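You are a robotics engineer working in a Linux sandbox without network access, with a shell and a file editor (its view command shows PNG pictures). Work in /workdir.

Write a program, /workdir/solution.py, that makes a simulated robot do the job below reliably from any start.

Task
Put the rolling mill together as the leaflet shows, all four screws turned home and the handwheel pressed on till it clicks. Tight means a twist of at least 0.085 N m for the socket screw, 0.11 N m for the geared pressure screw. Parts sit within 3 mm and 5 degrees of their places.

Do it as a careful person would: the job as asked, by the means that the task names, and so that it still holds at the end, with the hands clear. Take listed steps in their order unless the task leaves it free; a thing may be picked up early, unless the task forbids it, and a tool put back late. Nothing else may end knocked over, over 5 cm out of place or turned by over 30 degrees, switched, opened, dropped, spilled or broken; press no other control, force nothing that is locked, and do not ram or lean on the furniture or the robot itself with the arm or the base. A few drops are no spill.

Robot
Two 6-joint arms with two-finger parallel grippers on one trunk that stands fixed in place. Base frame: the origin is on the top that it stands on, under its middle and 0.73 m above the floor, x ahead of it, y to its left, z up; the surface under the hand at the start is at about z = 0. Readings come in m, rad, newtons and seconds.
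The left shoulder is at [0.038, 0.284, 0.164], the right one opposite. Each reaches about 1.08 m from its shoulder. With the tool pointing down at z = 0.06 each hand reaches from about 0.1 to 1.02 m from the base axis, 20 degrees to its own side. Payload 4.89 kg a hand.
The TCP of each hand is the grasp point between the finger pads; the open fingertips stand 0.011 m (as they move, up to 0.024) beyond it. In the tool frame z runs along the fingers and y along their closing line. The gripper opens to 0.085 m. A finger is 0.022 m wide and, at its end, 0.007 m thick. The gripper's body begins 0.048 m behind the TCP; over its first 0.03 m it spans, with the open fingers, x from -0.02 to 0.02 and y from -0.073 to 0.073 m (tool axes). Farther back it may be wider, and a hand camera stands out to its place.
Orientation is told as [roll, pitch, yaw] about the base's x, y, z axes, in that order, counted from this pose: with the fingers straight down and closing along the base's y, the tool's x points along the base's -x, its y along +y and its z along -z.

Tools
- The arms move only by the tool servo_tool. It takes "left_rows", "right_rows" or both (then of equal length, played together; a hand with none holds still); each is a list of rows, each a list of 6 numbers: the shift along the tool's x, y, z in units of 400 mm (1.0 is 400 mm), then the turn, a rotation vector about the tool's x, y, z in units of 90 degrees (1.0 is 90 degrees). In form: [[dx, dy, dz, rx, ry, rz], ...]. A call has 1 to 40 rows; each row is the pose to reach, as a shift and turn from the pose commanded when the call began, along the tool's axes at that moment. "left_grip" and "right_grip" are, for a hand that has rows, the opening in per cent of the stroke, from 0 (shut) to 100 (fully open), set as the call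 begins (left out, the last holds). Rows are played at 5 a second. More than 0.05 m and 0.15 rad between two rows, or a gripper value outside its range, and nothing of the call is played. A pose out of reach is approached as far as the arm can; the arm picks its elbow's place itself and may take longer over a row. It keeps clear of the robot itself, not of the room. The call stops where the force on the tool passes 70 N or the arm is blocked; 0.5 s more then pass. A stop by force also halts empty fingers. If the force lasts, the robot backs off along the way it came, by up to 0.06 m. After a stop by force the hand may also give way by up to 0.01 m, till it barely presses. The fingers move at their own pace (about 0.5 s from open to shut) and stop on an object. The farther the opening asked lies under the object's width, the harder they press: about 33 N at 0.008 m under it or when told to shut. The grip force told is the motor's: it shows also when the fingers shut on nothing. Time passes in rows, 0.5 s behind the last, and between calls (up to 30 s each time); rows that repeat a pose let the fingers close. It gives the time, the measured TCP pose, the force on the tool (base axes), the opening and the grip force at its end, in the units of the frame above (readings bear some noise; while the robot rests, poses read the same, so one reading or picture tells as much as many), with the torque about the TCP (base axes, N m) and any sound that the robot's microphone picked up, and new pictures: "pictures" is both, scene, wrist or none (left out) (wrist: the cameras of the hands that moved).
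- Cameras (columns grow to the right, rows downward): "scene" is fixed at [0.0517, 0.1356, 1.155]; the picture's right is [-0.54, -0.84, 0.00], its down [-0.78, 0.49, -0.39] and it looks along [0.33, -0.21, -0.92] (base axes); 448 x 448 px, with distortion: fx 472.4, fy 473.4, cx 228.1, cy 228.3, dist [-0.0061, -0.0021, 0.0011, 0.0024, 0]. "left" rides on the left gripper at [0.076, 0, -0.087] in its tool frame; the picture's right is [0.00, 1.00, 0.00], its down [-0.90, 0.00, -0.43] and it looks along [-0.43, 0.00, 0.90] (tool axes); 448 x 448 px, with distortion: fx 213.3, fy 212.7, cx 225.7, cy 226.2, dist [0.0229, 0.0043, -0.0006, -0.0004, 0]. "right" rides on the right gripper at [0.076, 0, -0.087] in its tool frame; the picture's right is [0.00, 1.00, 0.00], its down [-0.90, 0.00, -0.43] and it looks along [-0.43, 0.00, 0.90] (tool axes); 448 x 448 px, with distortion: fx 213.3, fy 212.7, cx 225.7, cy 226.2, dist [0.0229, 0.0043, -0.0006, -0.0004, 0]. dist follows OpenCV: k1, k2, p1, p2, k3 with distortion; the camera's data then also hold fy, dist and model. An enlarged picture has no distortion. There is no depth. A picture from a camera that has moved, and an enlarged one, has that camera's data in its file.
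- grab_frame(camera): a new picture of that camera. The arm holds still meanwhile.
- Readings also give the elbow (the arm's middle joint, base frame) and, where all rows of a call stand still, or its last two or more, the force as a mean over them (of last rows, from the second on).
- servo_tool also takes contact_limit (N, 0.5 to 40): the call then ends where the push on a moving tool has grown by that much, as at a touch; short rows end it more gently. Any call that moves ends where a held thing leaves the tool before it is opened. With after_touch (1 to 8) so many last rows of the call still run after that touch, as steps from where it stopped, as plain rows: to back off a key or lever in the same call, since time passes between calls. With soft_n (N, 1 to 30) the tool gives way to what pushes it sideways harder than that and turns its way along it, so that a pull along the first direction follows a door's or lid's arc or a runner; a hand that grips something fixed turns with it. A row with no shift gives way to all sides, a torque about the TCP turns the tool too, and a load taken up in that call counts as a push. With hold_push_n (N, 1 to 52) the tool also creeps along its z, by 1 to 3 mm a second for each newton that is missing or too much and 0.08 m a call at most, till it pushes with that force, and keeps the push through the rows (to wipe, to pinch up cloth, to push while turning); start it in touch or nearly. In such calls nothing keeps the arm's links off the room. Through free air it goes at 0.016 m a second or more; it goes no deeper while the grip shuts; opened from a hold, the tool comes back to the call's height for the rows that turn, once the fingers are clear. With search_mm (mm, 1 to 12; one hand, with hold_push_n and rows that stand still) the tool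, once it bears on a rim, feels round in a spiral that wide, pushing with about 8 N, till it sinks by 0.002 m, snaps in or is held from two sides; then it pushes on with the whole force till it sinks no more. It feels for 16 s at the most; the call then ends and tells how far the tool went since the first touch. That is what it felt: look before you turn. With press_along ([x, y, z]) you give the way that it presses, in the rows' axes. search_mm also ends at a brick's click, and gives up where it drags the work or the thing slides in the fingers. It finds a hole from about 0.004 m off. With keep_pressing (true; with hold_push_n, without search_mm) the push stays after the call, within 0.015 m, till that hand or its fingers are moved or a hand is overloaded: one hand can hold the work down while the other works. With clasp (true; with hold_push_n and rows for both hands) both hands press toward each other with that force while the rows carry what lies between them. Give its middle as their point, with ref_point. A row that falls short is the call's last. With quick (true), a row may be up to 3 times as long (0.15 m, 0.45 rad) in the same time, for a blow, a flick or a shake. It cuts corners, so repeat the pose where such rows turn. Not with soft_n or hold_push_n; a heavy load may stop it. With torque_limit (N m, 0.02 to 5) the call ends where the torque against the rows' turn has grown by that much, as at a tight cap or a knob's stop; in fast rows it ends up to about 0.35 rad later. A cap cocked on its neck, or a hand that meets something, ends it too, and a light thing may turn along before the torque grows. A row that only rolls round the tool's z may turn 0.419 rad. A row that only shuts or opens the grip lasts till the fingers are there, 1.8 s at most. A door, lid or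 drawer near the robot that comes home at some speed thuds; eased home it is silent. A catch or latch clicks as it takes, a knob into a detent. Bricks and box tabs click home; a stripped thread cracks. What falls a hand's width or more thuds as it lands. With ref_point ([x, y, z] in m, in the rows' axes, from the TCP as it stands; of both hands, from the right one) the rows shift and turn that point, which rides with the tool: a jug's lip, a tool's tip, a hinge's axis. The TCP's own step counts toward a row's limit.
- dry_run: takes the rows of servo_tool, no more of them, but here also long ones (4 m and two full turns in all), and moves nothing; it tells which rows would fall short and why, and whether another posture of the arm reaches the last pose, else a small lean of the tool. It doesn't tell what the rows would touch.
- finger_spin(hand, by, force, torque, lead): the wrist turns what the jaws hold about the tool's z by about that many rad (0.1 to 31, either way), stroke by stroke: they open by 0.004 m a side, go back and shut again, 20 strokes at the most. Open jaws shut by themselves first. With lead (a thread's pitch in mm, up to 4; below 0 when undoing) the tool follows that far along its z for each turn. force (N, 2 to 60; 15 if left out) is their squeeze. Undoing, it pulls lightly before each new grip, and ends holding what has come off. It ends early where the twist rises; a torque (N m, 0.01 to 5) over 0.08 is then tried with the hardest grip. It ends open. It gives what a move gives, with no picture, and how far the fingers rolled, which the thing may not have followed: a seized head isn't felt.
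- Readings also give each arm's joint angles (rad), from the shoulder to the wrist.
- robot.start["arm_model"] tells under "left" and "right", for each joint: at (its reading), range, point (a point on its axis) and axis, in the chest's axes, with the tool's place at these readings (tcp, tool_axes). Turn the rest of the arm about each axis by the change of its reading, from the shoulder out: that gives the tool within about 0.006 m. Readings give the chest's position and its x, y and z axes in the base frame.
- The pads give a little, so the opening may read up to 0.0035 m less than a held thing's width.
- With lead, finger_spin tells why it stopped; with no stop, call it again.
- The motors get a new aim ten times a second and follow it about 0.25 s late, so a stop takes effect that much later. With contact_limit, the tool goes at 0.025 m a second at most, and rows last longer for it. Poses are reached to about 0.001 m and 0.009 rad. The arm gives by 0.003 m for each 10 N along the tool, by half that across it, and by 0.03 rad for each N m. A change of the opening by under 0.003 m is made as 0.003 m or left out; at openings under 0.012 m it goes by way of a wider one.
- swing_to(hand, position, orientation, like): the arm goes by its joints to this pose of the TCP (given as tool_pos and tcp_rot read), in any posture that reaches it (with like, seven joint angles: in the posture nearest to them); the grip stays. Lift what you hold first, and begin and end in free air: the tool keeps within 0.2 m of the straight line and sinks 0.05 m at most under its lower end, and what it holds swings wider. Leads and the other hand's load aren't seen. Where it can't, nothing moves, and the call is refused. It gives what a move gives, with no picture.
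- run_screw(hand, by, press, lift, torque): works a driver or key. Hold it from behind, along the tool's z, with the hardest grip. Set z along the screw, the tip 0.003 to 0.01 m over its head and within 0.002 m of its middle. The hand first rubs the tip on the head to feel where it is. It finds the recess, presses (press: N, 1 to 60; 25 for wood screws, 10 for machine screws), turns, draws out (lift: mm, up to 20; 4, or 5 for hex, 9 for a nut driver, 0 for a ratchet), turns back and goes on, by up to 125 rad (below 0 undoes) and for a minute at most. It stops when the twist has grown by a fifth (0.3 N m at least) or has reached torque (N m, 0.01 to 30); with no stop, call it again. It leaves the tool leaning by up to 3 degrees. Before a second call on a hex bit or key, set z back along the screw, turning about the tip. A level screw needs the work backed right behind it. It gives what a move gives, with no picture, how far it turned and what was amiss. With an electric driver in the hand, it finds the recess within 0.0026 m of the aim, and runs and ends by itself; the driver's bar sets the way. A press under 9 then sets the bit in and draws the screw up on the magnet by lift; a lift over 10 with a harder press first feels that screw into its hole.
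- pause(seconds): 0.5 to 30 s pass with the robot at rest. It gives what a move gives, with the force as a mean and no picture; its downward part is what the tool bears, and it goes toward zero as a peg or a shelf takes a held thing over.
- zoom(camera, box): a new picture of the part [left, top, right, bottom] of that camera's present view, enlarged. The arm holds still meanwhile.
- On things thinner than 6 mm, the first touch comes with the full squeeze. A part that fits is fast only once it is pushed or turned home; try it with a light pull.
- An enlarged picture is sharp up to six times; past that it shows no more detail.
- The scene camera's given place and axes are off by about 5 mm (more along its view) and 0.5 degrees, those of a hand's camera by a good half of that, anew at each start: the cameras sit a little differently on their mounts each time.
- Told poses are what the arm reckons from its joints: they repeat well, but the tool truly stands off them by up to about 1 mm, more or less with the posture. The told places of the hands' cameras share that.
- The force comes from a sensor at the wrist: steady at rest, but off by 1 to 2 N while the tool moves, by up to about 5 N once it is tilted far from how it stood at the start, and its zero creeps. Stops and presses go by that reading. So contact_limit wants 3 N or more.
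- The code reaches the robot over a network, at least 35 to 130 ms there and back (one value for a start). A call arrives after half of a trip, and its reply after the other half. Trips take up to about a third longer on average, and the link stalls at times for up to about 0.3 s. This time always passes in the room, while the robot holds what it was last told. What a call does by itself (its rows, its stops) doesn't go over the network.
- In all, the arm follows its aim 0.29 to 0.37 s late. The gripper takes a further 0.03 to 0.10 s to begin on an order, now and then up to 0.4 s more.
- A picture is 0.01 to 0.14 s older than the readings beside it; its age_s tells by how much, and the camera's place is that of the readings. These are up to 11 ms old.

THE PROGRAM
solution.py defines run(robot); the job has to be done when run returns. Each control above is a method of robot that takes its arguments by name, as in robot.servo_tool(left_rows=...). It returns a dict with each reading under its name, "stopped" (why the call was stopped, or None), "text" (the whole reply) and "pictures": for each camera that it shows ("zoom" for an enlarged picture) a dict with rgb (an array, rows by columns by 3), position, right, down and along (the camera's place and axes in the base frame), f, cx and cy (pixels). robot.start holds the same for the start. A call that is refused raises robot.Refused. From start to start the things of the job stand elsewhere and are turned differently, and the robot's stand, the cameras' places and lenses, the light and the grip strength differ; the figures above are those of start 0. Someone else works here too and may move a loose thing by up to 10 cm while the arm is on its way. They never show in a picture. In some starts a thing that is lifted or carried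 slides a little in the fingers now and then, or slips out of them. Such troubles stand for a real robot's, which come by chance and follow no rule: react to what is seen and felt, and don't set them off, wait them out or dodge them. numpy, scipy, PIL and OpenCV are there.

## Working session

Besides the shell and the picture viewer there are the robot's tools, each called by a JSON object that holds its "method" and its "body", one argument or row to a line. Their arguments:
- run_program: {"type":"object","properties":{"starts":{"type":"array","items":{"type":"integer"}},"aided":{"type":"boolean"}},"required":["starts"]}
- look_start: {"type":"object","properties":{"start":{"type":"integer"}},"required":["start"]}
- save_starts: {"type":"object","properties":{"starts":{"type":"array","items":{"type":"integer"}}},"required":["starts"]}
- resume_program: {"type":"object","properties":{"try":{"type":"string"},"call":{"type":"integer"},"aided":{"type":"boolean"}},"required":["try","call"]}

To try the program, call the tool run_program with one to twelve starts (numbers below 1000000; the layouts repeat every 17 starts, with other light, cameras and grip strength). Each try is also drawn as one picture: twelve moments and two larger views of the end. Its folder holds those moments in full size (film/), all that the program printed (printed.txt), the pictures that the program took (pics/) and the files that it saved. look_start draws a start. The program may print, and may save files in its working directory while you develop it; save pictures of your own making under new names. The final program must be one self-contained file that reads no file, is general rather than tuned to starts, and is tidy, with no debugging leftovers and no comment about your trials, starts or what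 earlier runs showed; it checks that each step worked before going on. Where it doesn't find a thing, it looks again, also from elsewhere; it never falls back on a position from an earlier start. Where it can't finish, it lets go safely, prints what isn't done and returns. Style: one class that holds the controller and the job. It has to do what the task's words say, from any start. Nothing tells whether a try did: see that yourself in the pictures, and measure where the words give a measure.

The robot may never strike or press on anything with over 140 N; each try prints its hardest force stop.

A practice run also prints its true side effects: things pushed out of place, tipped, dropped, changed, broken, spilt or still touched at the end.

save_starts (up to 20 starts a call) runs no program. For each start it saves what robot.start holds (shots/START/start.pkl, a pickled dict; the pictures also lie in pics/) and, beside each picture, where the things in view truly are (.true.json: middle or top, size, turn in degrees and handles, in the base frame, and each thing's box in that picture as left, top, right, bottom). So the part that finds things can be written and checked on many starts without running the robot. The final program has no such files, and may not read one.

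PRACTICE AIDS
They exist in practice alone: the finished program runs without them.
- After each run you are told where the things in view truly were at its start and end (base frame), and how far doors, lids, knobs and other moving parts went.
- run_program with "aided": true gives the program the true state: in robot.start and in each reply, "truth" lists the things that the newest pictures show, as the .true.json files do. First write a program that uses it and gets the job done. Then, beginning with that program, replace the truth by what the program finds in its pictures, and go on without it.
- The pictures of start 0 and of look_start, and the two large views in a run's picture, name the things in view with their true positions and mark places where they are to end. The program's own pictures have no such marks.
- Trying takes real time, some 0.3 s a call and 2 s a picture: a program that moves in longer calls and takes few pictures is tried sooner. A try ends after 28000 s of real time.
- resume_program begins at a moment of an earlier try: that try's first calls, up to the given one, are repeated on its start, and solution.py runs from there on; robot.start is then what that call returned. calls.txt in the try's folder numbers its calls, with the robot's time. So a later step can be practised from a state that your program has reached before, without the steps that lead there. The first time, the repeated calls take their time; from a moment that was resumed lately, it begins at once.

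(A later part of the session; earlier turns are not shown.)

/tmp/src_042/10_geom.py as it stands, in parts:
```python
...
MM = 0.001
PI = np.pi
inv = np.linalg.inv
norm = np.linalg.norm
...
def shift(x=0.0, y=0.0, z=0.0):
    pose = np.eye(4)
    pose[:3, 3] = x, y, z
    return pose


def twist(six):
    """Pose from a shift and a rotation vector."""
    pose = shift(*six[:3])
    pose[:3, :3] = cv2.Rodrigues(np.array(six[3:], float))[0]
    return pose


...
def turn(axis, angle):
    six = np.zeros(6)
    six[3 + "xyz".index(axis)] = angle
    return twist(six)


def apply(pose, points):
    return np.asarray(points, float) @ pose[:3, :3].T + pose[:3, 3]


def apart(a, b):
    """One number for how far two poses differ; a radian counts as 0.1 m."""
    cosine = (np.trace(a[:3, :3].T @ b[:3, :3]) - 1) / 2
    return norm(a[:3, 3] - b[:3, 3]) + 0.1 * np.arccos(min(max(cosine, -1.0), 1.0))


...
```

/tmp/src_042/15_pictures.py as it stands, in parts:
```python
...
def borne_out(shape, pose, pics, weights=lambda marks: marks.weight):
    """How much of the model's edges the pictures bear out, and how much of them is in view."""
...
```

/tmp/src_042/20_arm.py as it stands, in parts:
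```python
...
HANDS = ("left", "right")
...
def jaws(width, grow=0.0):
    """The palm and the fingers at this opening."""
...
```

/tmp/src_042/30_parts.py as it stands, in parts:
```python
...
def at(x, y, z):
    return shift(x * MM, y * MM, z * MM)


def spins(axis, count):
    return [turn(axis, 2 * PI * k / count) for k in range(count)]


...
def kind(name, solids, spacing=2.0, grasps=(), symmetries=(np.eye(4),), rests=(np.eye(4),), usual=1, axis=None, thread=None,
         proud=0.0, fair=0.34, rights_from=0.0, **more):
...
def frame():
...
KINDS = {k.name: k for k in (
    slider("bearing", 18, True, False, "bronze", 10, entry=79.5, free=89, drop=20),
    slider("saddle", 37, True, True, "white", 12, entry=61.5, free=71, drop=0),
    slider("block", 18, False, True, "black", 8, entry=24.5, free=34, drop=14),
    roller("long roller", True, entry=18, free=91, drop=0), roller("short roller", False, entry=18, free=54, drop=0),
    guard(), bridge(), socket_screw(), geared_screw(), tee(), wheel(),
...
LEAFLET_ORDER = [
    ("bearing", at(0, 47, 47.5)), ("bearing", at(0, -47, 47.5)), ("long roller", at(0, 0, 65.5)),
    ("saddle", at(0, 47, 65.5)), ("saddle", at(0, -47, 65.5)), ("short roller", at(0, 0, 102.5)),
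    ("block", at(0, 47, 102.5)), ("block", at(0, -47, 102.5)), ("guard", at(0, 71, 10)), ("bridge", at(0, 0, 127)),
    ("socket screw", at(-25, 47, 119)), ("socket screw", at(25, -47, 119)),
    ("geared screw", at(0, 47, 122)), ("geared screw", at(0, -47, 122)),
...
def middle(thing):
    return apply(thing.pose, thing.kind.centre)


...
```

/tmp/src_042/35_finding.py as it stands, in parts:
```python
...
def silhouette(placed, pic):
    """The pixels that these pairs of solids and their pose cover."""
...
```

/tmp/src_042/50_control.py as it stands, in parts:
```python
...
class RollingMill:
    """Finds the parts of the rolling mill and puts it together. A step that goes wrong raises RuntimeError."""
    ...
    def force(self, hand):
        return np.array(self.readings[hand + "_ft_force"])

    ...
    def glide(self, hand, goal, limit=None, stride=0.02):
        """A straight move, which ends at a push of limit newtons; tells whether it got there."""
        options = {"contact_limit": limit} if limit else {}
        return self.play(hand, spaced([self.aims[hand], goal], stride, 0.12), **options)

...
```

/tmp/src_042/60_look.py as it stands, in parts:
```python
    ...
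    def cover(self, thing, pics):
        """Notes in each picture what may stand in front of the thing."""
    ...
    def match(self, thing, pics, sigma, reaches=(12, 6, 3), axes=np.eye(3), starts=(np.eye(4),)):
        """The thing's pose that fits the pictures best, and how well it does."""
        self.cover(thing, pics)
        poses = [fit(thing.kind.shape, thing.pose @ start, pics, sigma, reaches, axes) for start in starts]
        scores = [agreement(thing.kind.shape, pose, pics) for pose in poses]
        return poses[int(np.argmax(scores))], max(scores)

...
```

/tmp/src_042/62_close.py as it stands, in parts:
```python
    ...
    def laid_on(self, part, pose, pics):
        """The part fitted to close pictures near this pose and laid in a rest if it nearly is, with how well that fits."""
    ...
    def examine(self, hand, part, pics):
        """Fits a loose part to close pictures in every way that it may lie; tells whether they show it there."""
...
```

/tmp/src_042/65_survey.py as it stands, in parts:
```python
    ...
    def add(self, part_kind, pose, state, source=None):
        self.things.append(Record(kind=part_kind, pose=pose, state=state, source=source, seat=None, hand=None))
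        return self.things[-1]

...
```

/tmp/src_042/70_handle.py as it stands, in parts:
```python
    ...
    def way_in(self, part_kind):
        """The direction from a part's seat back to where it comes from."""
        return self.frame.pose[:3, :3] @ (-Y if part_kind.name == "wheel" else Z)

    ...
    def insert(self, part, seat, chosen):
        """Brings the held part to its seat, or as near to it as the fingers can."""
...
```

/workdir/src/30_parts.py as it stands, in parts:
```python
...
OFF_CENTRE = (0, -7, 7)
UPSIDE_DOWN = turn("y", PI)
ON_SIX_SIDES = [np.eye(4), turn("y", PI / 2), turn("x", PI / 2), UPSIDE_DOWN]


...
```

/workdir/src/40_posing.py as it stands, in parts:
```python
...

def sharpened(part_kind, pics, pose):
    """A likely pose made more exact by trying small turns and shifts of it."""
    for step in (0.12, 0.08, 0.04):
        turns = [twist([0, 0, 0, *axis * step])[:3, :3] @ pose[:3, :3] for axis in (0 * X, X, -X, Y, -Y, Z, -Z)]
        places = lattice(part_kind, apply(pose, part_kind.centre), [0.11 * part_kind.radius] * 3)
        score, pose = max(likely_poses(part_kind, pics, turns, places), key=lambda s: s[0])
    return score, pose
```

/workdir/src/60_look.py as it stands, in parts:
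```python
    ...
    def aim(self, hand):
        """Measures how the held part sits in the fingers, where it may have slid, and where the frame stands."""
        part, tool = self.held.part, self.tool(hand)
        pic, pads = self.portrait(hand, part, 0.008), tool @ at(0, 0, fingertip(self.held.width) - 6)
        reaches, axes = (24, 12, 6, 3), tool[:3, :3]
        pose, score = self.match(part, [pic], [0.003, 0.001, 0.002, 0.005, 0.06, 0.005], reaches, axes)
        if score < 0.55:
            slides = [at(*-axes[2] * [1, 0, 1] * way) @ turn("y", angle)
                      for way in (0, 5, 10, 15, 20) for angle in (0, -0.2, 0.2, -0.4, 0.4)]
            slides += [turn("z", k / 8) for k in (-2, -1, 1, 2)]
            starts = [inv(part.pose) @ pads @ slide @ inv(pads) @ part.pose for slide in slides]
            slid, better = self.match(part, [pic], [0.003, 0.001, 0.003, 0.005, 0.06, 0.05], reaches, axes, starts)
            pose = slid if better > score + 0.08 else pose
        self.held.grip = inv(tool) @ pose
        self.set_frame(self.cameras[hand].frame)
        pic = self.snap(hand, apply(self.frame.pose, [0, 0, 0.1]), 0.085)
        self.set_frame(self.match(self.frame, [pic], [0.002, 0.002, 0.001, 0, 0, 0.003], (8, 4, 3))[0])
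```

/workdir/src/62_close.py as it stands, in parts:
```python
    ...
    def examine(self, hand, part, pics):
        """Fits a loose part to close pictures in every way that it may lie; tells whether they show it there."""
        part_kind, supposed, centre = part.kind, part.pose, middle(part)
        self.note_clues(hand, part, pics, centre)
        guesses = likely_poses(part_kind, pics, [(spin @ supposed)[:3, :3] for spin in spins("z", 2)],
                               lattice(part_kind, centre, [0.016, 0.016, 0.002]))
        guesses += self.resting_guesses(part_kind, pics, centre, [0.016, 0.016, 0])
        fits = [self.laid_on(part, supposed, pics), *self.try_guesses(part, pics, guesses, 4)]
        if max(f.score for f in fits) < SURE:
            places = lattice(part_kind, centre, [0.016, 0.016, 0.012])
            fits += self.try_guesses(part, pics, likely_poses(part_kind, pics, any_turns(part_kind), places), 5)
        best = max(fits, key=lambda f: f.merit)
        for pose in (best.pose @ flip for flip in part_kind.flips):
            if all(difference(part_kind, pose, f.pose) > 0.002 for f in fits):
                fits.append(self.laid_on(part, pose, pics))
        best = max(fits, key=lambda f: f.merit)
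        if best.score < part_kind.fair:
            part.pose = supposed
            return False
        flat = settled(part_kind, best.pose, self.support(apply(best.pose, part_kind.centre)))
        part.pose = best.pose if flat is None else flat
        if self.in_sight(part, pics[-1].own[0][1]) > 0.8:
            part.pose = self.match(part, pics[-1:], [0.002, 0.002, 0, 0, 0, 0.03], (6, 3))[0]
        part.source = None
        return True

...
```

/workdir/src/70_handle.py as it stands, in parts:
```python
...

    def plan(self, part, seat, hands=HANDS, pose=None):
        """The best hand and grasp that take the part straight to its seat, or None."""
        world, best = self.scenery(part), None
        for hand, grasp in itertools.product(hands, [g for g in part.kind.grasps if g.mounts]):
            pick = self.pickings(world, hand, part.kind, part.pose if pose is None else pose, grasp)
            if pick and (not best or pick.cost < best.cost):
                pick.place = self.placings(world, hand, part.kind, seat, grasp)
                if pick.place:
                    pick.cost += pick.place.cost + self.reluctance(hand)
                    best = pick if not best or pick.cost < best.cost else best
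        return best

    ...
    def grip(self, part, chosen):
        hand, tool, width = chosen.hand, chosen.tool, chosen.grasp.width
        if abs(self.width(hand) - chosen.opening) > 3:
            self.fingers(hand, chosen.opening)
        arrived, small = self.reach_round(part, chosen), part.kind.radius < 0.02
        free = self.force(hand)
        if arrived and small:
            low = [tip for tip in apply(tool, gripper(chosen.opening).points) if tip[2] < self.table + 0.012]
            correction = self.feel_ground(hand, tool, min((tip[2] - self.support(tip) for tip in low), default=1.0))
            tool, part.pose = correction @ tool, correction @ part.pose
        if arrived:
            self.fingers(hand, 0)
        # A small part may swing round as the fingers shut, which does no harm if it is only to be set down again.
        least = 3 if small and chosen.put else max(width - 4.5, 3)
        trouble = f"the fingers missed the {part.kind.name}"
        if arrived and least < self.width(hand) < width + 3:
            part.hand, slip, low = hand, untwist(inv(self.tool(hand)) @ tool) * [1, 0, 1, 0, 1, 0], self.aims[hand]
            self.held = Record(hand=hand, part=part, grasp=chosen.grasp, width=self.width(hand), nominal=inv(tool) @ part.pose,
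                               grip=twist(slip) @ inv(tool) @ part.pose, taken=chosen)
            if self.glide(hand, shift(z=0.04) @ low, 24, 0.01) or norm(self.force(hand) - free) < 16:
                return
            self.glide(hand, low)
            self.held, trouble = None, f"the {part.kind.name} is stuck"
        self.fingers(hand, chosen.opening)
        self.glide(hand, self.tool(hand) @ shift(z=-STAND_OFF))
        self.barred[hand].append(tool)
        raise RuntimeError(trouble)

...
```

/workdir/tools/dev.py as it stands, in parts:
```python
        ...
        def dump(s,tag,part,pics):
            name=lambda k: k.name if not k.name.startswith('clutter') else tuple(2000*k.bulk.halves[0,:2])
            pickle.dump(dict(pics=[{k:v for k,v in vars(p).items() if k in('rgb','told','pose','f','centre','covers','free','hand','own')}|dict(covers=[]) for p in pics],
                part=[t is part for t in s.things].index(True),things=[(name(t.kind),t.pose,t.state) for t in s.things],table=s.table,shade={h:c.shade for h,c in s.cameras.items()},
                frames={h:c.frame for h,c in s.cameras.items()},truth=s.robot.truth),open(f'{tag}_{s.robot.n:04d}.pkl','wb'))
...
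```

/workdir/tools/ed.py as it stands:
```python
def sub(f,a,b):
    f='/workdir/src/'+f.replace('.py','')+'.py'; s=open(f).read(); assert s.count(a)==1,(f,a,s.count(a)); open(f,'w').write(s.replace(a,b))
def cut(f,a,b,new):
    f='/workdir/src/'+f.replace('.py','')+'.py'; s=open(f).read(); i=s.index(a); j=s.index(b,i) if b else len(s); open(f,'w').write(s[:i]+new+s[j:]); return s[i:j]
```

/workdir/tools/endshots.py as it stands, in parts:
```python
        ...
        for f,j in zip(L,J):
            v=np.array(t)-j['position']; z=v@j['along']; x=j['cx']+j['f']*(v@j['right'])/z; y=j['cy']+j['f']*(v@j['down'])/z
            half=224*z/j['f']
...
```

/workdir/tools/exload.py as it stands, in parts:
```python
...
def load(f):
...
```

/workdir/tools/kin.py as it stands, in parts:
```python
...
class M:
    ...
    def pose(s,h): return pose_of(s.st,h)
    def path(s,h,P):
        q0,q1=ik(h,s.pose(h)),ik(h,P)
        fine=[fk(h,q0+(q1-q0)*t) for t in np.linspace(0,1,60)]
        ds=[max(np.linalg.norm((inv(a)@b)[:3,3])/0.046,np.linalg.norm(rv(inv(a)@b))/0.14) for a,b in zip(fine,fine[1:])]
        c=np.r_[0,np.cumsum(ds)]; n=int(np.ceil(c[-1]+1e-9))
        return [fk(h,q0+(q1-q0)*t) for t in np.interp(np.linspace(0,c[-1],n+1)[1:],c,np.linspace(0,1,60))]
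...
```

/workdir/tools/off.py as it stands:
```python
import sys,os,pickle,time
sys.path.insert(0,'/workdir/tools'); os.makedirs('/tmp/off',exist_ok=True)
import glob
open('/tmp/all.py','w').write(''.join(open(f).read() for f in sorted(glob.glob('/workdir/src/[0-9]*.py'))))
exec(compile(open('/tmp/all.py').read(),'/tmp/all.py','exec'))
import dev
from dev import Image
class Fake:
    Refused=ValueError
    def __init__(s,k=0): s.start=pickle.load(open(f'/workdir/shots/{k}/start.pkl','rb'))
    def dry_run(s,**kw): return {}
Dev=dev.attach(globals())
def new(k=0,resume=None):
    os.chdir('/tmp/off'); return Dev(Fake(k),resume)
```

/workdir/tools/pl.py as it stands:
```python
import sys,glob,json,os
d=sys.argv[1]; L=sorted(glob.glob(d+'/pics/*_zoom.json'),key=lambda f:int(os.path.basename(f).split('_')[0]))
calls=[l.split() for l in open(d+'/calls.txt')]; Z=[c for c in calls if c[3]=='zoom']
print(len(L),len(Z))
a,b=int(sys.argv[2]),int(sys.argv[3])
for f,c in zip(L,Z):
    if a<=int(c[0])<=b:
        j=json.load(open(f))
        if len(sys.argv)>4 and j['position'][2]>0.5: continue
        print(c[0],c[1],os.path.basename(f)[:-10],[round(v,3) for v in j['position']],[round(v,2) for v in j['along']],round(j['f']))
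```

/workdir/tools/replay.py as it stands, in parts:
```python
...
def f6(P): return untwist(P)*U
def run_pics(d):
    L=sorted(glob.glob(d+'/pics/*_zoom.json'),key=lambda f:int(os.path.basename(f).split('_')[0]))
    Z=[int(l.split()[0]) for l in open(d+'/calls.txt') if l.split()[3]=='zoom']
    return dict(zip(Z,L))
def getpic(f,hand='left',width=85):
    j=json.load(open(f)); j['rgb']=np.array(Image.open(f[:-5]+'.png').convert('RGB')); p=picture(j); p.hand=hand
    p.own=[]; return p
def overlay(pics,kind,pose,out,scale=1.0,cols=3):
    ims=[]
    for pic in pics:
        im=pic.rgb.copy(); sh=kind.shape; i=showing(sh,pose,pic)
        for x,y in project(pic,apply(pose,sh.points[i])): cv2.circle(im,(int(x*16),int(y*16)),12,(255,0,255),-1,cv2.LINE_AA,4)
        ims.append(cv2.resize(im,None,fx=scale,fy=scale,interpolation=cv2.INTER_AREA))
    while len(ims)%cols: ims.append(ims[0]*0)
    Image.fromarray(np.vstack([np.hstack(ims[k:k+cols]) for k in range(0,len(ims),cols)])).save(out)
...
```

```bash
cd /workdir && cat tools/exload.py && cat > tools/wheel104.py <<'E'
exec(open('/workdir/tools/replay.py').read())
R=run_pics('/workdir/runs/045_start104')
m=new(0); m.things=[]; m.set_frame=lambda p:None
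m.frame=m.add(KINDS['bridged frame'],at(378,-80,0),'fixed')
pics=[getpic(R[c],'right') for c in (905,909)]
wide=[getpic(R[c],'right') for c in (904,908)]
W=KINDS['wheel']
for p in pics+wide: p.own=[(jaws(32,2.0),p.told@inv(m.cameras['right'].mount))]
board=m.add(KINDS['board'],at(435,-274,0)@turn('z',np.radians(-4)),'fixed')
board.pose=m.match(board,wide,[0.005,0.005,0,0,0,0.05],(12,6,3))[0]; print('board',f6(board.pose))
part=m.add(W,board.pose@at(0,0,53),'loose')
sc=[]
for s in spins('z',2):
    r=m.laid_on(part,board.pose@at(0,0,53)@s,pics); print(f6(r.pose),r.score,r.merit,[np.round(borne_out(W.shape,r.pose,[p],counted_once),1) for p in pics]); sc.append(r.pose)
    m.cover(part,pics); overlay(pics,W,r.pose,'/tmp/w%d.png'%len(sc),1.0,2)
Image.fromarray(np.vstack([np.array(Image.open('/tmp/w%d.png'%k)) for k in (1,2)])).save('/tmp/w.png')
E
python tools/wheel104.py
```

```text
exec(open('/workdir/tools/off.py').read())
def load(f):
    d=pickle.load(open(f,'rb')); m=RollingMill(Fake(0))
    for n,p,st in d['things']: m.add(clutter(*n) if isinstance(n,tuple) else KINDS[n],p,st)
    m.frame=[t for t in m.things if 'frame' in t.kind.name][0]; m.table=d['table']; m.shade=d['shade']
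    for h,p in d['frames'].items(): m.cameras[h].frame=p
    pics=[]
    for q in d['pics']:
        p=Record(**q); p.tones=cv2.GaussianBlur(np.log(p.rgb.astype(np.float32)+25.0),(0,0),0.7); pics.append(p)
    return m,m.things[d['part']],pics,d
board [ 436.94 -273.43    0.      0.      0.     -5.35]
[ 436.09 -274.14   54.06   -0.05   -1.32   -4.36] 0.5916869587289332 68.12095115263273 [array([ 72.9, 110. ]), array([35.3, 71.8])]
[ 434.96 -274.06   53.76   -0.1     0.    175.69] 0.5337249235519324 48.90539196911397 [array([53.3, 92.9]), array([32.4, 71.3])]
```

View /tmp/w.png

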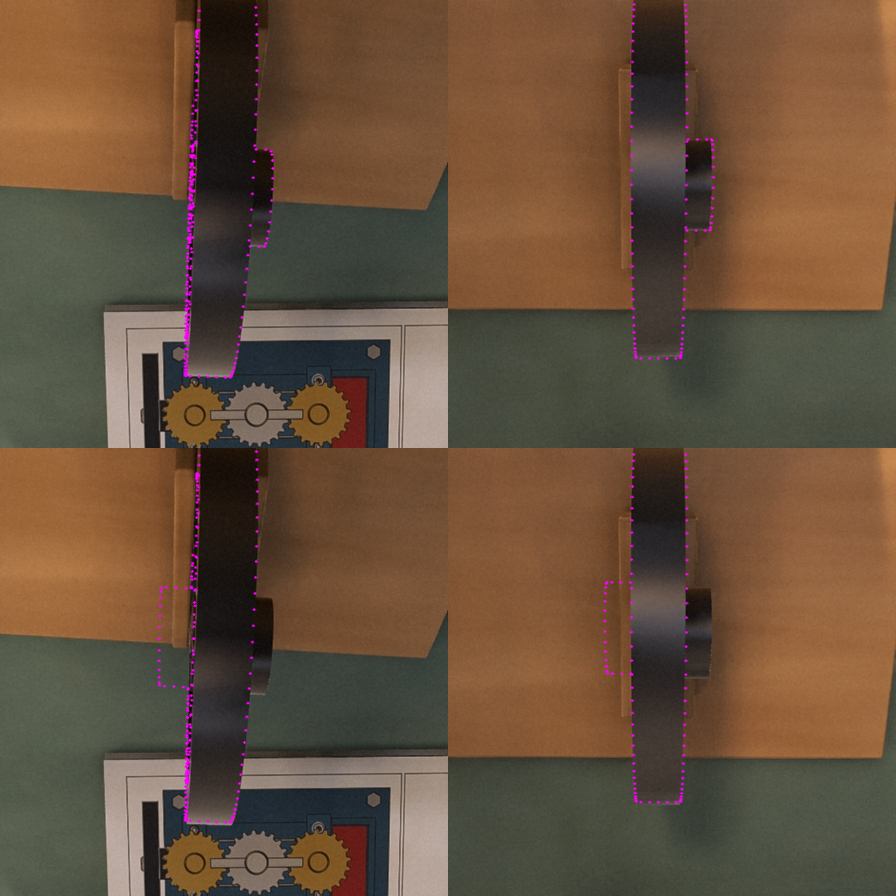

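```bash
cd /workdir && cat > tools/hubset.py <<'E'
# collects wheel examinations from dev dumps and clean runs -> /tmp/hubset.pkl
exec(open('/workdir/tools/replay.py').read()); exec(open('/workdir/tools/exload.py').read().split('\n',1)[1])
out=[]
for d in sorted(glob.glob('/workdir/runs/0*_start*')):
    for f in sorted(glob.glob(d+'/ex_*.pkl'))[-6:]:
        try: D=pickle.load(open(f,'rb'))
        except Exception: continue
        if D['things'][D['part']][0]=='wheel': out.append(f)
print(len(out)); pickle.dump(out,open('/tmp/hubset.pkl','wb')); print([f[14:] for f in out])
E
python tools/hubset.py; sed -n 1,60p tools/dev.py | cut -c1-220; cat foot/full.py
```

```text
37
['030_start21/ex_0184.pkl', '031_start25/ex_1049.pkl', '033_start35/ex_0965.pkl', '033_start35/ex_0996.pkl', '033_start35/ex_1005.pkl', '033_start37/ex_1090.pkl', '033_start38/ex_1011.pkl', '033_start38/ex_1016.pkl', '034_start39/ex_0837.pkl', '034_start43/ex_0858.pkl', '034_start45/ex_1053.pkl', '037_start46/ex_0888.pkl', '037_start47/ex_0893.pkl', '037_start49/ex_0954.pkl', '037_start50/ex_0841.pkl', '038_start48/ex_1673.pkl', '038_start48/ex_1763.pkl', '038_start48/ex_1773.pkl', '038_start48/ex_1790.pkl', '038_start48/ex_1811.pkl', '038_start48/ex_1825.pkl', '038_start52/ex_1101.pkl', '038_start52/ex_1106.pkl', '038_start52/ex_1111.pkl', '038_start52/ex_1147.pkl', '038_start52/ex_1156.pkl', '038_start52/ex_1161.pkl', '038_start58/ex_1673.pkl', '038_start58/ex_1685.pkl', '038_start58/ex_1742.pkl', '038_start58/ex_1751.pkl', '038_start58/ex_1806.pkl', '038_start58/ex_1815.pkl', '041_start70/ex_0904.pkl', '041_start76/ex_1120.pkl', '041_start78/ex_0851.pkl', '041_start91/ex_0858.pkl']
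"""development harness: logging, checkpoints, truth. Not part of the final program."""
import os,sys,pickle,time,json,traceback
import numpy as np, cv2
from PIL import Image
np.set_printoptions(precision=2,suppress=True,linewidth=200)
def attach(G):
    Base=G['RollingMill']; KINDS=G['KINDS']; untwist=G['untwist']; inv=np.linalg.inv; Record=G['Record']
    U=np.array([1000]*3+[180/np.pi]*3)
    def f6(P): return np.array2string(untwist(P)*U,precision=2,separator=' ')
    G['f6']=f6
    class Counted:
        truth=None
        def __init__(s,r,n=0): s._r=r; s.n=n; s.start=r.start; s.Refused=r.Refused
        def __getattr__(s,k):
            f=getattr(s._r,k)
            def g(**kw):
                s.n+=1; s.last=f(**kw)
                if s.last.get('truth'): s.truth=s.last['truth']
                return s.last
            return g
    class Pk(pickle.Pickler):
        def persistent_id(s,o):
            for k,v in KINDS.items():
                if o is v: return k
            if type(o) is Record and hasattr(o,'looks'): return ('pic',{k:v for k,v in vars(o).items() if k in('pose','f','centre','camera','hand')})
    class Up(pickle.Unpickler):
        def persistent_load(s,k): return KINDS[k] if isinstance(k,str) else Record(**k[1])
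    class Dev(Base):
        verbose=True; nv=0
        def __init__(s,robot,resume=None):
            s.logf=open('log.txt','w',buffering=1); s.t0=time.time(); os.makedirs('v',exist_ok=True)
            if resume:
                s.__dict__.update(Up(open(resume,'rb')).load()); s.robot=Counted(robot,s.ncall); s.readings.update(robot.start)
            else: super().__init__(Counted(robot))
        def log(s,*a): print(f"[{s.robot.n} t{s.readings['t']:.0f} r{time.time()-s.t0:.0f}]",*a,file=s.logf)
        def checkpoint(s,name):
            s.ncall=s.robot.n
            d={k:v for k,v in s.__dict__.items() if k not in('robot','logf','t0','fits')}
            d['readings']={k:v for k,v in s.readings.items() if k!='pictures'}
            Pk(open(f'ck_{name}.pkl','wb')).dump(d); s.log('CHECKPOINT',name)
        def call(s,control,**kw):
            r=super().call(control,**kw)
            h=kw.get('hand') or ('left' if 'left_rows' in kw else 'right')
            if control!='servo_tool' or r['stopped'] or 'hold_push_n' in kw or 'sound' in r['text'] or 'click' in r['text'] or h+'_grip' in kw:
                extra={k:v for k,v in r.items() if not k.startswith(('left','right','chest')) and k not in('text','pictures','t','truth') and not k.startswith(('stopped in','hardest','stops so')) and v}
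                if 'as much as was asked' in str(r['stopped']): extra['stopped']='touch'
                s.log(' call',control,h,{k:v for k,v in kw.items() if 'rows' not in k and k!='hand'},'w%.1f'%s.width(h),'g%.0f'%r.get(h+'_grasp_force',0),'F',np.array(r[h+'_ft_force']),'T',np.array(r[h+'_torque']),extra)
            return r
        def glide(s,hand,goal,limit=None,stride=0.02):
            d=np.linalg.norm(s.tool(hand)[:3,3]-goal[:3,3])*1000
            ok=super().glide(hand,goal,limit,stride)
            if s.verbose: s.log(' glide %.1f'%d,limit,ok,'err',f6(inv(goal)@s.tool(hand)),'F',np.array(s.readings[hand+'_ft_force']))
            return ok
        def shortfall(s,hand,path):
            r=super().shortfall(hand,path)
            if r: s.log('  dry',hand,str(r)[:130])
            return r
        def travel(s,hand,goal,then=()):
            ok=super().travel(hand,goal,then)
            if s.verbose or not ok: s.log(' travel',hand,goal[:3,3]*1000,ok,'err',f6(inv(goal)@s.tool(hand)) if ok else '')


def run(robot):
    import sys, traceback, json
    sys.path.insert(0, '/workdir/tools')
    import dev
    cfg = json.load(open('/workdir/tools/cfg.json'))
    m = dev.attach(globals())(robot, cfg.get('ck'))
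    k = 0
    try:
        if not cfg.get('ck'):
            m.survey(); m.next = 0; m.checkpoint('0')
        for k in range(m.next, cfg.get('last', 16)):
            m.log('STEP', k, LEAFLET_ORDER[k][0])
            m.step(*LEAFLET_ORDER[k]); m.next = k + 1; m.checkpoint(str(k + 1))
        m.withdraw(); m.log('DONE'); print('done', getattr(m, 'troubles', 0))
    except Exception as e:
        traceback.print_exc(file=m.logf); print('failed', k, str(e)[:80])
```

```bash
cd /workdir && cat > tools/hubtest.py <<'E'
exec(open('/workdir/tools/replay.py').read()); exec(open('/workdir/tools/exload.py').read().split('\n',1)[1])
W=KINDS['wheel']; FL=turn('z',PI)
def edge(pose,pics):
    g,t=borne_out(W.shape,pose,pics,lambda k:k.weight*(W.shape.points[k.seen,1]>7*MM)); return g,t
def region(pose,pics):
    a=[];b=[]
    for pic in pics:
        A,B=(silhouette([(W.solids,p)],pic) for p in (pose,pose@FL)); cov=silhouette(pic.own,pic); k=np.ones((7,7),np.uint8)
        both=(A&B&~cov)>0
        if both.sum()<50: continue
        own=np.median(pic.tones[both],axis=0); like=norm(pic.tones-own,axis=2)<0.8
        a+=list(like[cv2.erode(A&(1-B)&(1-cov),k)>0]); b+=list(like[cv2.erode(B&(1-A)&(1-cov),k)>0])
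    return '%.2f(%d) %.2f(%d)'%(np.mean(a or [0]),len(a),np.mean(b or [0]),len(b))
def report(label,m,part,pics,pose,hand=False):
    rs=[]
    for p in (pose,pose@FL):
        if hand:
            part.pose=p; q,s=m.match(part,pics,[0.003,0.002,0.003,0.03,0.06,0.05],(24,12,6,3)); rs.append(Record(pose=q,merit=s*100))
        else: rs.append(m.laid_on(part,p,pics))
    es=[edge(r.pose,pics) for r in rs]; v=[g-0.3*t for g,t in es]; k=int(v[1]>v[0])
    same=edge(rs[1-k].pose@FL,pics)
    print(label,'hub',rs[k].pose[:3,1].round(1),'merit %.0f %.0f'%(rs[k].merit,rs[1-k].merit),'edge %.1f/%.1f %.1f/%.1f margin %.1f'%(*es[k],*es[1-k],abs(v[0]-v[1])),'unfitted %.1f'%(same[0]-0.3*same[1]-v[1-k]),'reg',region(rs[k].pose,pics),flush=True)
if sys.argv[1]=='dev':
    for f in pickle.load(open('/tmp/hubset.pkl','rb')):
        try: m,part,pics,d=load(f)
        except Exception as e: continue
        if '038' in f and not f.endswith(('1673.pkl','1101.pkl','1763.pkl','1111.pkl','1751.pkl')): continue
        m.set_frame=lambda p:None
        if not isinstance(d['shade'],dict): continue
        m.cameras[pics[0].hand].shade=d['shade'][pics[0].hand]
        if m.examine(pics[0].hand,part,pics): report(f[14:-4],m,part,pics,part.pose)
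else:
    H={0:(462,-292,1),2:(435,-270,-4),8:(478,-276,-1),1:(481,-680,0),4:(481,-480,0),5:(481,-480,0),6:(481,-580,0),10:(481,-580,0),11:(481,-330,0)}
    FY={1:-480,4:-280,5:-280,6:-380,10:-380,11:-130}
    for d in sorted(glob.glob('/workdir/runs/04[02345]_start*')):
        lay=int(d.split('start')[-1])%17; x,y,a=H.get(lay,(481,-280,0)); pose=at(x,y-4,53)@turn('z',np.radians(a)); fy=FY.get(lay,-80)
        R=run_pics(d); m=RollingMill(Fake(0)); m.set_frame=lambda p:None; m.frame=m.add(KINDS['bridged frame'],at(378,fy,0),'fixed')
        m.add(KINDS['board'],pose@at(0,0,-53),'fixed'); part=m.add(W,pose,'loose')
        def aimed(f,t,tol):
            j=json.load(open(f)); v=np.array(t)-j['position']; z=v@j['along']
            return z>0 and np.hypot(j['cx']+j['f']*(v@j['right'])/z-224,j['cy']+j['f']*(v@j['down'])/z-224)*z/j['f']<tol and 0.06<224*z/j['f']<0.095
        C=[c for c in R if c>700 and aimed(R[c],pose[:3,3],0.015)][:4]
        if not C: continue
        def P(c,w):
            p=getpic(R[c],'right'); p.own=[]; return p
        pics=[P(c,32) for c in C]; report(d[14:]+' L%d %d'%(lay,len(C)),m,part,pics,pose)
        hp=at(378,fy-80-36,65.5); I=[c for c in R if C[-1]<c<C[-1]+14 and aimed(R[c],hp[:3,3],0.012)][:1]
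        if I: report('      in hand %d'%I[0],m,part,[P(I[0],12)],hp,True)
E
export OMP_NUM_THREADS=1 OPENBLAS_NUM_THREADS=1; (python tools/hubtest.py dev > /tmp/h1 2>&1 &) ; python tools/hubtest.py clean > /tmp/h2 2>&1; sleep 45; cat /tmp/h2 /tmp/h1 | cut -c1-170
```

```text
040_start68 L0 2 hub [-0.  1.  0.] merit 74 53 edge 17.0/29.0 1.8/27.5 margin 14.7 unfitted 14.3 reg 0.84(3581) 0.54(2658)
040_start75 L7 2 hub [0. 1. 0.] merit 71 54 edge 18.7/27.7 1.3/26.1 margin 17.0 unfitted 16.6 reg 0.83(3546) 0.74(3030)
040_start82 L14 2 hub [ 0.  1. -0.] merit 71 52 edge 16.7/27.6 1.4/26.2 margin 14.9 unfitted 13.1 reg 0.91(3475) 0.70(3028)
042_start102 L0 2 hub [-0.  1. -0.] merit 96 71 edge 17.4/28.9 0.3/27.4 margin 16.7 unfitted 14.5 reg 0.85(3618) 0.61(2758)
042_start103 L1 2 hub [-0.  1. -0.] merit 78 67 edge 14.4/29.1 0.3/25.5 margin 13.1 unfitted 11.8 reg 0.82(3766) 0.36(2732)
042_start106 L4 3 hub [0. 1. 0.] merit 110 80 edge 26.5/66.5 1.6/34.5 margin 15.3 unfitted 14.3 reg 0.97(2976) 0.49(3961)
042_start118 L16 2 hub [ 0.  1. -0.] merit 85 63 edge 21.9/27.6 0.2/26.0 margin 21.2 unfitted 21.0 reg 0.92(3636) 0.66(2959)
043_start105 L3 2 hub [-0.  1. -0.] merit 70 57 edge 17.6/27.7 0.4/26.1 margin 16.8 unfitted 16.6 reg 0.95(3588) 0.81(2933)
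043_start107 L5 3 hub [0. 1. 0.] merit 173 136 edge 38.2/68.4 1.0/33.6 margin 26.8 unfitted 25.8 reg 0.99(3346) 0.25(3736)
043_start109 L7 2 hub [0. 1. 0.] merit 80 62 edge 17.5/27.6 1.4/24.8 margin 15.2 unfitted 15.5 reg 0.85(3866) 0.72(2679)
043_start117 L15 2 hub [ 0.  1. -0.] merit 75 59 edge 14.7/25.7 1.7/25.8 margin 13.0 unfitted 11.3 reg 0.85(3410) 0.69(3170)
044_start111 L9 2 hub [ 0.  1. -0.] merit 65 53 edge 12.3/26.0 0.5/26.9 margin 12.1 unfitted 11.8 reg 0.71(3141) 0.63(3288)
044_start113 L11 2 hub [ 0.  1. -0.] merit 100 56 edge 19.1/28.8 0.6/25.5 margin 17.6 unfitted 7.1 reg 0.83(3466) 0.72(2296)
044_start114 L12 2 hub [-0.  1. -0.] merit 80 67 edge 19.7/28.6 0.2/25.6 margin 18.5 unfitted 18.3 reg 0.85(3800) 0.87(2724)
044_start115 L13 2 hub [-0.  1. -0.] merit 100 71 edge 21.3/29.0 0.2/27.5 margin 20.7 unfitted 19.5 reg 0.84(3755) 0.65(2876)
045_start104 L2 1 hub [ 0.1  1.  -0. ] merit 35 26 edge 8.3/14.0 0.2/14.0 margin 8.1 unfitted 7.4 reg 0.83(1727) 1.00(1679)
045_start108 L6 2 hub [0. 1. 0.] merit 92 69 edge 21.6/25.8 0.2/26.0 margin 21.6 unfitted 21.6 reg 0.85(3390) 0.30(3219)
045_start110 L8 2 hub [ 0.  1. -0.] merit 72 59 edge 12.2/27.8 2.0/26.2 margin 9.7 unfitted 7.7 reg 0.88(3563) 0.57(3052)
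045_start112 L10 2 hub [-0.  1. -0.] merit 104 81 edge 25.5/29.0 0.4/25.6 margin 24.1 unfitted 23.9 reg 0.86(3683) 0.46(2659)
045_start116 L14 2 hub [-0.  1. -0.] merit 78 61 edge 17.4/25.8 1.5/26.1 margin 16.0 unfitted 14.9 reg 0.87(3138) 0.69(3278)
031_start25/ex_1049 hub [ 0.  1. -0.] merit 67 51 edge 15.8/25.8 1.7/26.0 margin 14.2 unfitted 13.8 reg 0.90(3389) 0.67(3316)
033_start35/ex_0965 hub [0. 1. 0.] merit 90 71 edge 22.0/27.7 0.6/26.1 margin 20.9 unfitted 20.4 reg 0.87(3402) 0.34(3033)
033_start35/ex_0996 hub [ 0.  1. -0.] merit 87 67 edge 20.3/27.2 0.4/23.6 margin 18.8 unfitted 18.7 reg 0.98(3734) 0.13(3164)
033_start35/ex_1005 hub [ 0.  1. -0.] merit 92 72 edge 19.6/26.0 0.3/27.0 margin 19.7 unfitted 19.4 reg 0.89(3335) 0.28(3401)
033_start37/ex_1090 hub [0. 1. 0.] merit 99 73 edge 23.5/27.7 0.5/26.0 margin 22.4 unfitted 22.1 reg 0.78(3463) 0.67(2988)
033_start38/ex_1011 hub [0. 1. 0.] merit 164 126 edge 34.2/54.8 0.8/21.3 margin 23.3 unfitted 22.9 reg 1.00(1663) 0.12(2028)
033_start38/ex_1016 hub [0. 1. 0.] merit 202 155 edge 42.9/68.9 1.0/35.4 margin 31.8 unfitted 31.5 reg 0.98(3178) 0.07(3588)
034_start39/ex_0837 hub [-0.  1.  0.] merit 86 73 edge 20.1/27.6 0.2/26.0 margin 19.4 unfitted 19.0 reg 0.81(3596) 0.09(2816)
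034_start43/ex_0858 hub [0. 1. 0.] merit 88 63 edge 22.3/27.8 0.7/26.1 margin 21.1 unfitted 19.6 reg 0.79(3508) 0.66(3242)
034_start45/ex_1053 hub [-0.  1. -0.] merit 100 77 edge 24.1/27.8 0.3/26.0 margin 23.3 unfitted 22.6 reg 0.91(3765) 0.64(3035)
037_start46/ex_0888 hub [0. 1. 0.] merit 86 66 edge 20.3/27.7 0.4/26.1 margin 19.4 unfitted 19.7 reg 0.86(3414) 0.78(3156)
037_start47/ex_0893 hub [-0.  1. -0.] merit 76 46 edge 17.4/29.1 0.1/25.7 margin 16.2 unfitted 13.6 reg 0.89(3991) 0.68(2509)
037_start49/ex_0954 hub [-0.  1.  0.] merit 159 124 edge 35.8/54.3 0.6/18.8 margin 24.5 unfitted 24.2 reg 0.93(1710) 0.09(1535)
037_start50/ex_0841 hub [-0.  1. -0.] merit 103 79 edge 23.7/27.8 0.8/26.0 margin 22.4 unfitted 22.4 reg 0.90(3266) 0.64(3201)
038_start48/ex_1673 hub [ 0.1  1.  -0. ] merit 101 85 edge 17.5/29.1 0.3/27.6 margin 16.7 unfitted 16.2 reg 0.89(3473) 0.64(2716)
038_start48/ex_1763 hub [ 0.1  1.  -0.2] merit 181 131 edge 2.0/4.6 6.6/75.5 margin 16.7 unfitted 16.6 reg 1.00(83) 0.00(720)
038_start52/ex_1101 hub [ 0.  1. -0.] merit 93 71 edge 22.6/29.1 0.2/25.5 margin 21.4 unfitted 20.2 reg 0.82(3782) 0.19(2759)
038_start52/ex_1111 hub [0. 1. 0.] merit 163 126 edge 38.6/56.2 0.8/54.7 margin 37.4 unfitted 35.5 reg 0.89(7000) 0.12(6091)
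038_start58/ex_1673 hub [ 0.2  1.  -0.2] merit 169 130 edge 4.1/17.0 9.1/84.4 margin 15.2 unfitted 15.1 reg 0.72(460) 1.00(1125)
038_start58/ex_1751 hub [0. 1. 0.] merit 74 59 edge 13.2/24.9 0.3/27.8 margin 13.7 unfitted 13.2 reg 0.95(3201) 1.00(3872)
041_start70/ex_0904 hub [0.1 1.  0. ] merit 145 113 edge 32.6/51.6 0.6/15.1 margin 21.1 unfitted 20.5 reg 0.87(1528) 0.76(1633)
041_start76/ex_1120 hub [ 0.  1. -0.] merit 81 60 edge 19.8/27.5 1.6/26.0 margin 17.8 unfitted 18.5 reg 0.93(3616) 0.67(3171)
041_start78/ex_0851 hub [-0.  1.  0.] merit 91 71 edge 21.0/25.8 0.6/25.9 margin 20.4 unfitted 20.2 reg 0.88(3616) 0.59(3357)
041_start91/ex_0858 hub [-0.  1. -0.] merit 86 66 edge 20.7/26.0 0.3/26.2 margin 20.4 unfitted 20.3 reg 0.86(3063) 0.41(2975)
```

```bash
cd /workdir && python - <<'E'
import sys; sys.path.insert(0,'tools')
from ed import sub
sub('40_posing','''def sharpened(part_kind, pics, pose):''','''def hub_shows(pose, pics):
    """How well the pictures bear out the end of the wheel's hub, which alone tells the wheel's two sides apart."""
    shape = KINDS["wheel"].shape
    got, total = borne_out(shape, pose, pics, lambda marks: marks.weight * (shape.points[marks.seen, 1] > 7 * MM))
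    return got - 0.3 * total


def sharpened(part_kind, pics, pose):''')
sub('30_parts','''UPSIDE_DOWN = turn("y", PI)
''','''UPSIDE_DOWN = turn("y", PI)
TURNED_ROUND = turn("z", PI)
''')
sub('62_close','''        if best.score < part_kind.fair:
            part.pose = supposed
            return False
''','''        if best.score < part_kind.fair:
            part.pose = supposed
            return False
        if part_kind.name == "wheel":
            best = max(best, self.laid_on(part, best.pose @ TURNED_ROUND, pics), key=lambda f: hub_shows(f.pose, pics))
''')
sub('60_look','''        self.held.grip = inv(tool) @ pose
''','''        self.held.grip = inv(tool) @ pose
        if part.kind.name == "wheel" and hub_shows(pose @ TURNED_ROUND, [pic]) > hub_shows(pose, [pic]) + 3:
            self.held.grip, self.held.nominal = self.held.grip @ TURNED_ROUND, self.held.nominal @ TURNED_ROUND
            raise RuntimeError("the wheel is the wrong way round")
''')
sub('70_handle','''        free = self.force(hand)
        if arrived and small:''','''        if arrived and small:''')
sub('70_handle','''            if self.glide(hand, shift(z=0.04) @ low, 24, 0.01) or norm(self.force(hand) - free) < 16:
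                return
''','''            lifted = shift(*0.04 * self.way_off(part)) @ low
            if any(self.glide(hand, lifted, 24, 0.01) for _ in range(2)):
                return
''')
sub('70_handle','''    def plan(self, part, seat, hands=HANDS, pose=None):''','''    def way_off(self, part):
        """The direction in which a part comes free: up, unless it is the wheel and hangs on its shaft."""
        x, y, z = apply(inv(self.frame.pose @ dict(LEAFLET_ORDER)["wheel"]), middle(part))
        return self.way_in(part.kind) if np.hypot(x, z) < 0.008 and abs(y) < 0.03 else Z

    def plan(self, part, seat, hands=HANDS, pose=None):''')
s=open('tools/hubtest.py').read().replace("0.06<224*z/j['f']<0.095","0.05<224*z/j['f']<0.095").replace("hp=at(378,fy-80-36,65.5); I=[c for c in R if C[-1]<c<C[-1]+14 and aimed(R[c],hp[:3,3],0.012)][:1]","hp=at(378,fy-80-36,65.5); I=[c for c in R if C[-1]<c<C[-1]+16 and aimed(R[c],hp[:3,3],0.03)][:1]").replace("pics=[P(c,32) for c in C]; report(d[14:]+' L%d %d'%(lay,len(C)),m,part,pics,pose)","pass").replace("'      in hand %d'%I[0]","d[14:]+' in hand %d'%I[0]").replace("p.own=[]; return p","p.own=[(jaws(w,2.0),p.told@inv(m.cameras['right'].mount))]; return p")
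open('tools/hubtest2.py','w').write(s)
E
cat > tools/wheel104b.py <<'E'
exec(open('/workdir/tools/replay.py').read())
R=run_pics('/workdir/runs/045_start104'); rng=np.random.default_rng(1); W=KINDS['wheel']
D=pickle.load(open('/workdir/runs/041_start70/ex_0904.pkl','rb'))
new_hub=hub_shows; res={0:[],1:[]}
for trial in range(14):
    err=twist(np.r_[rng.normal(0,0.002,3),rng.normal(0,0.003,3)])
    for mode in (0,1):
        hub_shows=new_hub if mode else (lambda p,q:0)
        m=RollingMill(Fake(0)); m.set_frame=lambda p:None; m.frame=m.add(KINDS['bridged frame'],at(378,-80,0),'fixed'); m.cameras['right'].shade=D['shade']['right']
        pics=[getpic(R[c],'right') for c in (905,909)]; wide=[getpic(R[c],'right') for c in (904,908)]
        for p in pics+wide: p.own=[(jaws(32,2.0),p.told@inv(m.cameras['right'].mount))]; p.pose=p.told@err
        board=m.add(KINDS['board'],at(436,-274,0)@turn('z',np.radians(-4.5)),'fixed')
        part=m.add(W,board.pose@at(0,0,53),'loose'); ok=m.examine('right',part,pics); res[mode].append(int(np.sign(part.pose[1,1]))*ok)
print('old',res[0]); print('new',res[1])
E
export OMP_NUM_THREADS=1 OPENBLAS_NUM_THREADS=1; python tools/wheel104b.py > /tmp/h1 2>&1 & python tools/hubtest2.py clean 2>&1 | cut -c1-120; wait; cat /tmp/h1; grep -n "CHECKPOINT 15" runs/041_start70/log.txt
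```

```text
040_start68 in hand 1153 hub [-0. -1. -0.] merit 63 53 edge 7.5/10.1 0.1/10.2 margin 7.4 unfitted 7.2 reg 0.78(1834) 1.0
040_start75 in hand 945 hub [-0.  1. -0.] merit 66 53 edge 8.6/10.1 0.1/10.2 margin 8.6 unfitted 8.2 reg 0.89(1839) 0.00
040_start82 in hand 1159 hub [ 0.  1. -0.] merit 64 52 edge 7.9/10.2 0.1/10.2 margin 7.8 unfitted 7.2 reg 0.85(1663) 0.0
042_start102 in hand 1040 hub [-0.  1. -0.] merit 67 55 edge 8.5/10.2 1.2/10.3 margin 7.3 unfitted 6.9 reg 0.85(1637) 1.
042_start103 in hand 978 hub [-0.  1.  0.] merit 65 52 edge 10.5/11.9 0.0/10.3 margin 9.9 unfitted 8.8 reg 0.76(1927) 0.
042_start106 in hand 986 hub [ 0.  1. -0.] merit 67 58 edge 9.2/11.8 0.1/10.2 margin 8.6 unfitted 7.7 reg 0.65(2215) 0.0
042_start118 in hand 855 hub [ 0.  1. -0.] merit 71 58 edge 8.8/10.2 0.1/10.2 margin 8.8 unfitted 6.9 reg 0.87(1812) 0.1
043_start105 in hand 881 hub [-0.  1.  0.] merit 67 52 edge 8.7/10.2 0.0/10.1 margin 8.7 unfitted 8.3 reg 0.50(1712) 0.0
043_start107 in hand 864 hub [-0.  1.  0.] merit 72 54 edge 8.4/10.2 0.0/10.1 margin 8.3 unfitted 5.0 reg 0.88(1800) 0.0
043_start109 in hand 934 hub [-0.  1. -0.] merit 67 55 edge 9.1/12.0 0.1/10.3 margin 8.5 unfitted 6.7 reg 0.85(1998) 0.0
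043_start117 in hand 1020 hub [-0.  1. -0.] merit 63 50 edge 7.8/10.2 0.1/11.8 margin 8.2 unfitted 7.9 reg 0.89(1315) 0.
044_start111 in hand 900 hub [ 0.  1. -0.] merit 74 59 edge 9.5/10.3 0.3/11.1 margin 9.4 unfitted 7.2 reg 0.99(1490) 0.0
044_start113 in hand 910 hub [-0.  1.  0.] merit 64 51 edge 8.6/10.1 0.1/10.2 margin 8.5 unfitted 8.2 reg 1.00(1894) 0.0
044_start114 in hand 854 hub [0. 1. 0.] merit 72 57 edge 11.6/12.0 0.0/9.6 margin 10.8 unfitted 7.6 reg 0.44(2187) 0.00(
044_start115 in hand 946 hub [-0.  1.  0.] merit 67 56 edge 8.5/11.6 0.1/10.2 margin 8.0 unfitted 7.8 reg 0.88(2082) 0.0
045_start104 in hand 918 hub [ 0. -1. -0.] merit 43 40 edge 1.6/10.2 0.1/10.2 margin 1.5 unfitted 0.1 reg 0.78(1336) 1.0
045_start108 in hand 863 hub [0. 1. 0.] merit 74 58 edge 9.9/10.5 0.1/11.7 margin 10.1 unfitted 6.5 reg 0.52(1514) 0.00(
045_start110 in hand 1032 hub [-0.  1. -0.] merit 70 57 edge 8.9/10.2 0.1/10.2 margin 8.8 unfitted 7.3 reg 0.84(1527) 0.
045_start112 in hand 876 hub [-0.  1. -0.] merit 74 60 edge 9.2/10.2 0.1/10.2 margin 9.1 unfitted 9.0 reg 0.49(1775) 0.0
045_start116 in hand 917 hub [ 0.  1. -0.] merit 64 53 edge 8.3/10.4 0.2/12.5 margin 8.7 unfitted 8.4 reg 0.93(1276) 0.5
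old [1, 1, 1, 1, 1, 1, 1, 1, 1, 1, 1, 1, 1, 1]
new [1, 1, 1, 1, 1, 1, 1, 1, 1, 1, 1, 1, 1, 1]
776:[894 t1317 r2208] CHECKPOINT 15
```

```bash
cd /workdir && python tools/pl.py runs/045_start104 60 900 1 | awk '{f=$NF; if (f>440 && f<520) print}' | head -30; python - <<'E'
import json; print(json.load(open('/workdir/runs/045_start104/pics/960_zoom.json')))
E
grep -A12 "STEP 15" runs/041_start70/log.txt | cut -c1-200
```

```text
124 127.3 136 [0.426, -0.095, 0.342] [-0.44, 0.27, -0.86] 490
127 129.9 139 [0.493, 0.004, 0.313] [-0.64, -0.39, -0.66] 490
130 132.4 143 [0.383, 0.092, 0.299] [-0.03, -0.81, -0.59] 490
133 135.9 146 [0.349, -0.066, 0.346] [0.43, 0.0, -0.9] 490
136 137.6 149 [0.219, -0.064, 0.3] [0.81, -0.0, -0.59] 490
139 141.1 153 [0.383, -0.225, 0.298] [-0.03, 0.81, -0.58] 490
157 169.0 174 [0.302, -0.033, 0.27] [0.42, -0.0, -0.91] 489
185 203.9 205 [0.3, -0.127, 0.27] [0.43, -0.0, -0.9] 494
200 222.9 221 [0.072, 0.209, 0.231] [0.7, -0.4, -0.58] 516
204 226.1 226 [0.18, 0.221, 0.233] [0.06, -0.43, -0.9] 489
213 238.9 236 [0.377, -0.004, 0.271] [-0.0, -0.43, -0.9] 494
222 253.2 246 [0.378, -0.005, 0.236] [-0.0, -0.42, -0.91] 452
223 253.4 247 [0.378, -0.005, 0.236] [-0.0, -0.42, -0.91] 461
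313 377.2 344 [0.377, -0.004, 0.271] [-0.0, -0.42, -0.91] 499
322 390.1 354 [0.378, -0.004, 0.273] [0.0, -0.42, -0.91] 494
323 390.2 355 [0.378, -0.004, 0.273] [0.0, -0.42, -0.91] 509
340 412.9 373 [0.3, -0.033, 0.272] [0.43, 0.0, -0.9] 499
368 444.2 402 [0.3, -0.128, 0.271] [0.43, 0.0, -0.9] 499
393 475.1 428 [0.375, -0.087, 0.353] [0.0, 0.43, -0.9] 494
429 523.5 466 [0.378, -0.005, 0.263] [-0.0, -0.42, -0.91] 474
438 534.8 476 [0.377, -0.005, 0.309] [0.0, -0.43, -0.9] 509
857 1292.8 911 [0.425, -0.093, 0.358] [-0.44, 0.26, -0.86] 453
860 1295.4 914 [0.381, -0.223, 0.314] [-0.02, 0.81, -0.58] 453
863 1299.1 917 [0.349, -0.065, 0.362] [0.43, 0.0, -0.9] 453
866 1300.7 920 [0.219, -0.065, 0.315] [0.81, 0.0, -0.59] 454
869 1304.2 923 [0.382, 0.094, 0.315] [-0.02, -0.81, -0.59] 454
872 1305.8 926 [0.445, 0.052, 0.329] [-0.38, -0.64, -0.67] 454
{'position': [0.2786, -0.2708, 0.2005], 'right': [-0.0052, 1.0, 0.0011], 'down': [0.3674, 0.0009, 0.9301], 'along': [0.9301, 0.0052, -0.3674], 'f': 759.9, 'cx': 229.9, 'cy': 493.3, 'age_s': 0.043}
[894 t1317 r2208] STEP 15 wheel
[895 t1321 r2212]  call servo_tool right {'right_grip': 37.64705882352941} w31.9 g0 F [-0.3  0.4  0.6] T [-0.03 -0.02  0.  ] {}
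[898 t1327 r2219]  travel right [ 388.32 -244.12  188.95] True err [ 0.31  0.32  0.19  0.09 -0.11 -0.02]
[899 t1327 r2220]  match board 1 score 0.34 at [ 340.73 -316.34   61.93] moved [-1.61  3.22  0.    0.    0.   -0.26]
[902 t1329 r2224]  travel right [ 455.15 -276.48  203.48] True err [0.17 0.27 0.18 0.   0.   0.19]
[903 t1329 r2225]  match board 1 score 0.44 at [ 339.18 -320.2    61.93] moved [-3.15 -0.64  0.    0.    0.    1.38]
[904 t1329 r2226] examined wheel True [ 433.34 -269.81   52.93] up [-0.03 -0.    1.  ] true off [ 0.66 -0.19  0.07] 0.71/145(1) 0.71/145(12) 0.60/114(322) 0.60/113(322)
[904 t1329 r2226] grip wheel right cost 1.01 open 32 tool z [ 0.  0. -1.] at [ 453.95 -275.32  103.27]
[905 t1331 r2229]  glide 40.1 None True err [-0.03  0.33  0.17  0.11 -0.11  0.12] F [0.1 0.7 1.4]
[906 t1334 r2232]  glide 55.8 6 True err [ 0.07  0.32  0.47  0.11 -0.11  0.12] F [-0.2  0.9  1.2]
[907 t1335 r2233]  glide 3.5 6 True err [-0.43  0.26  0.17  0.11 -0.11  0.12] F [-0.6  0.5  1.2]
[908 t1337 r2235]  call servo_tool right {'right_grip': 0.0} w11.9 g30 F [-0.4  0.5  1.2] T [-0.1  -0.02  0.02] {}
[909 t1339 r2238]  glide 40.0 24 True err [ 0.76 -0.09 -0.17  0.09 -0.09  0.09] F [-0.2  0.8 -0.4]
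```

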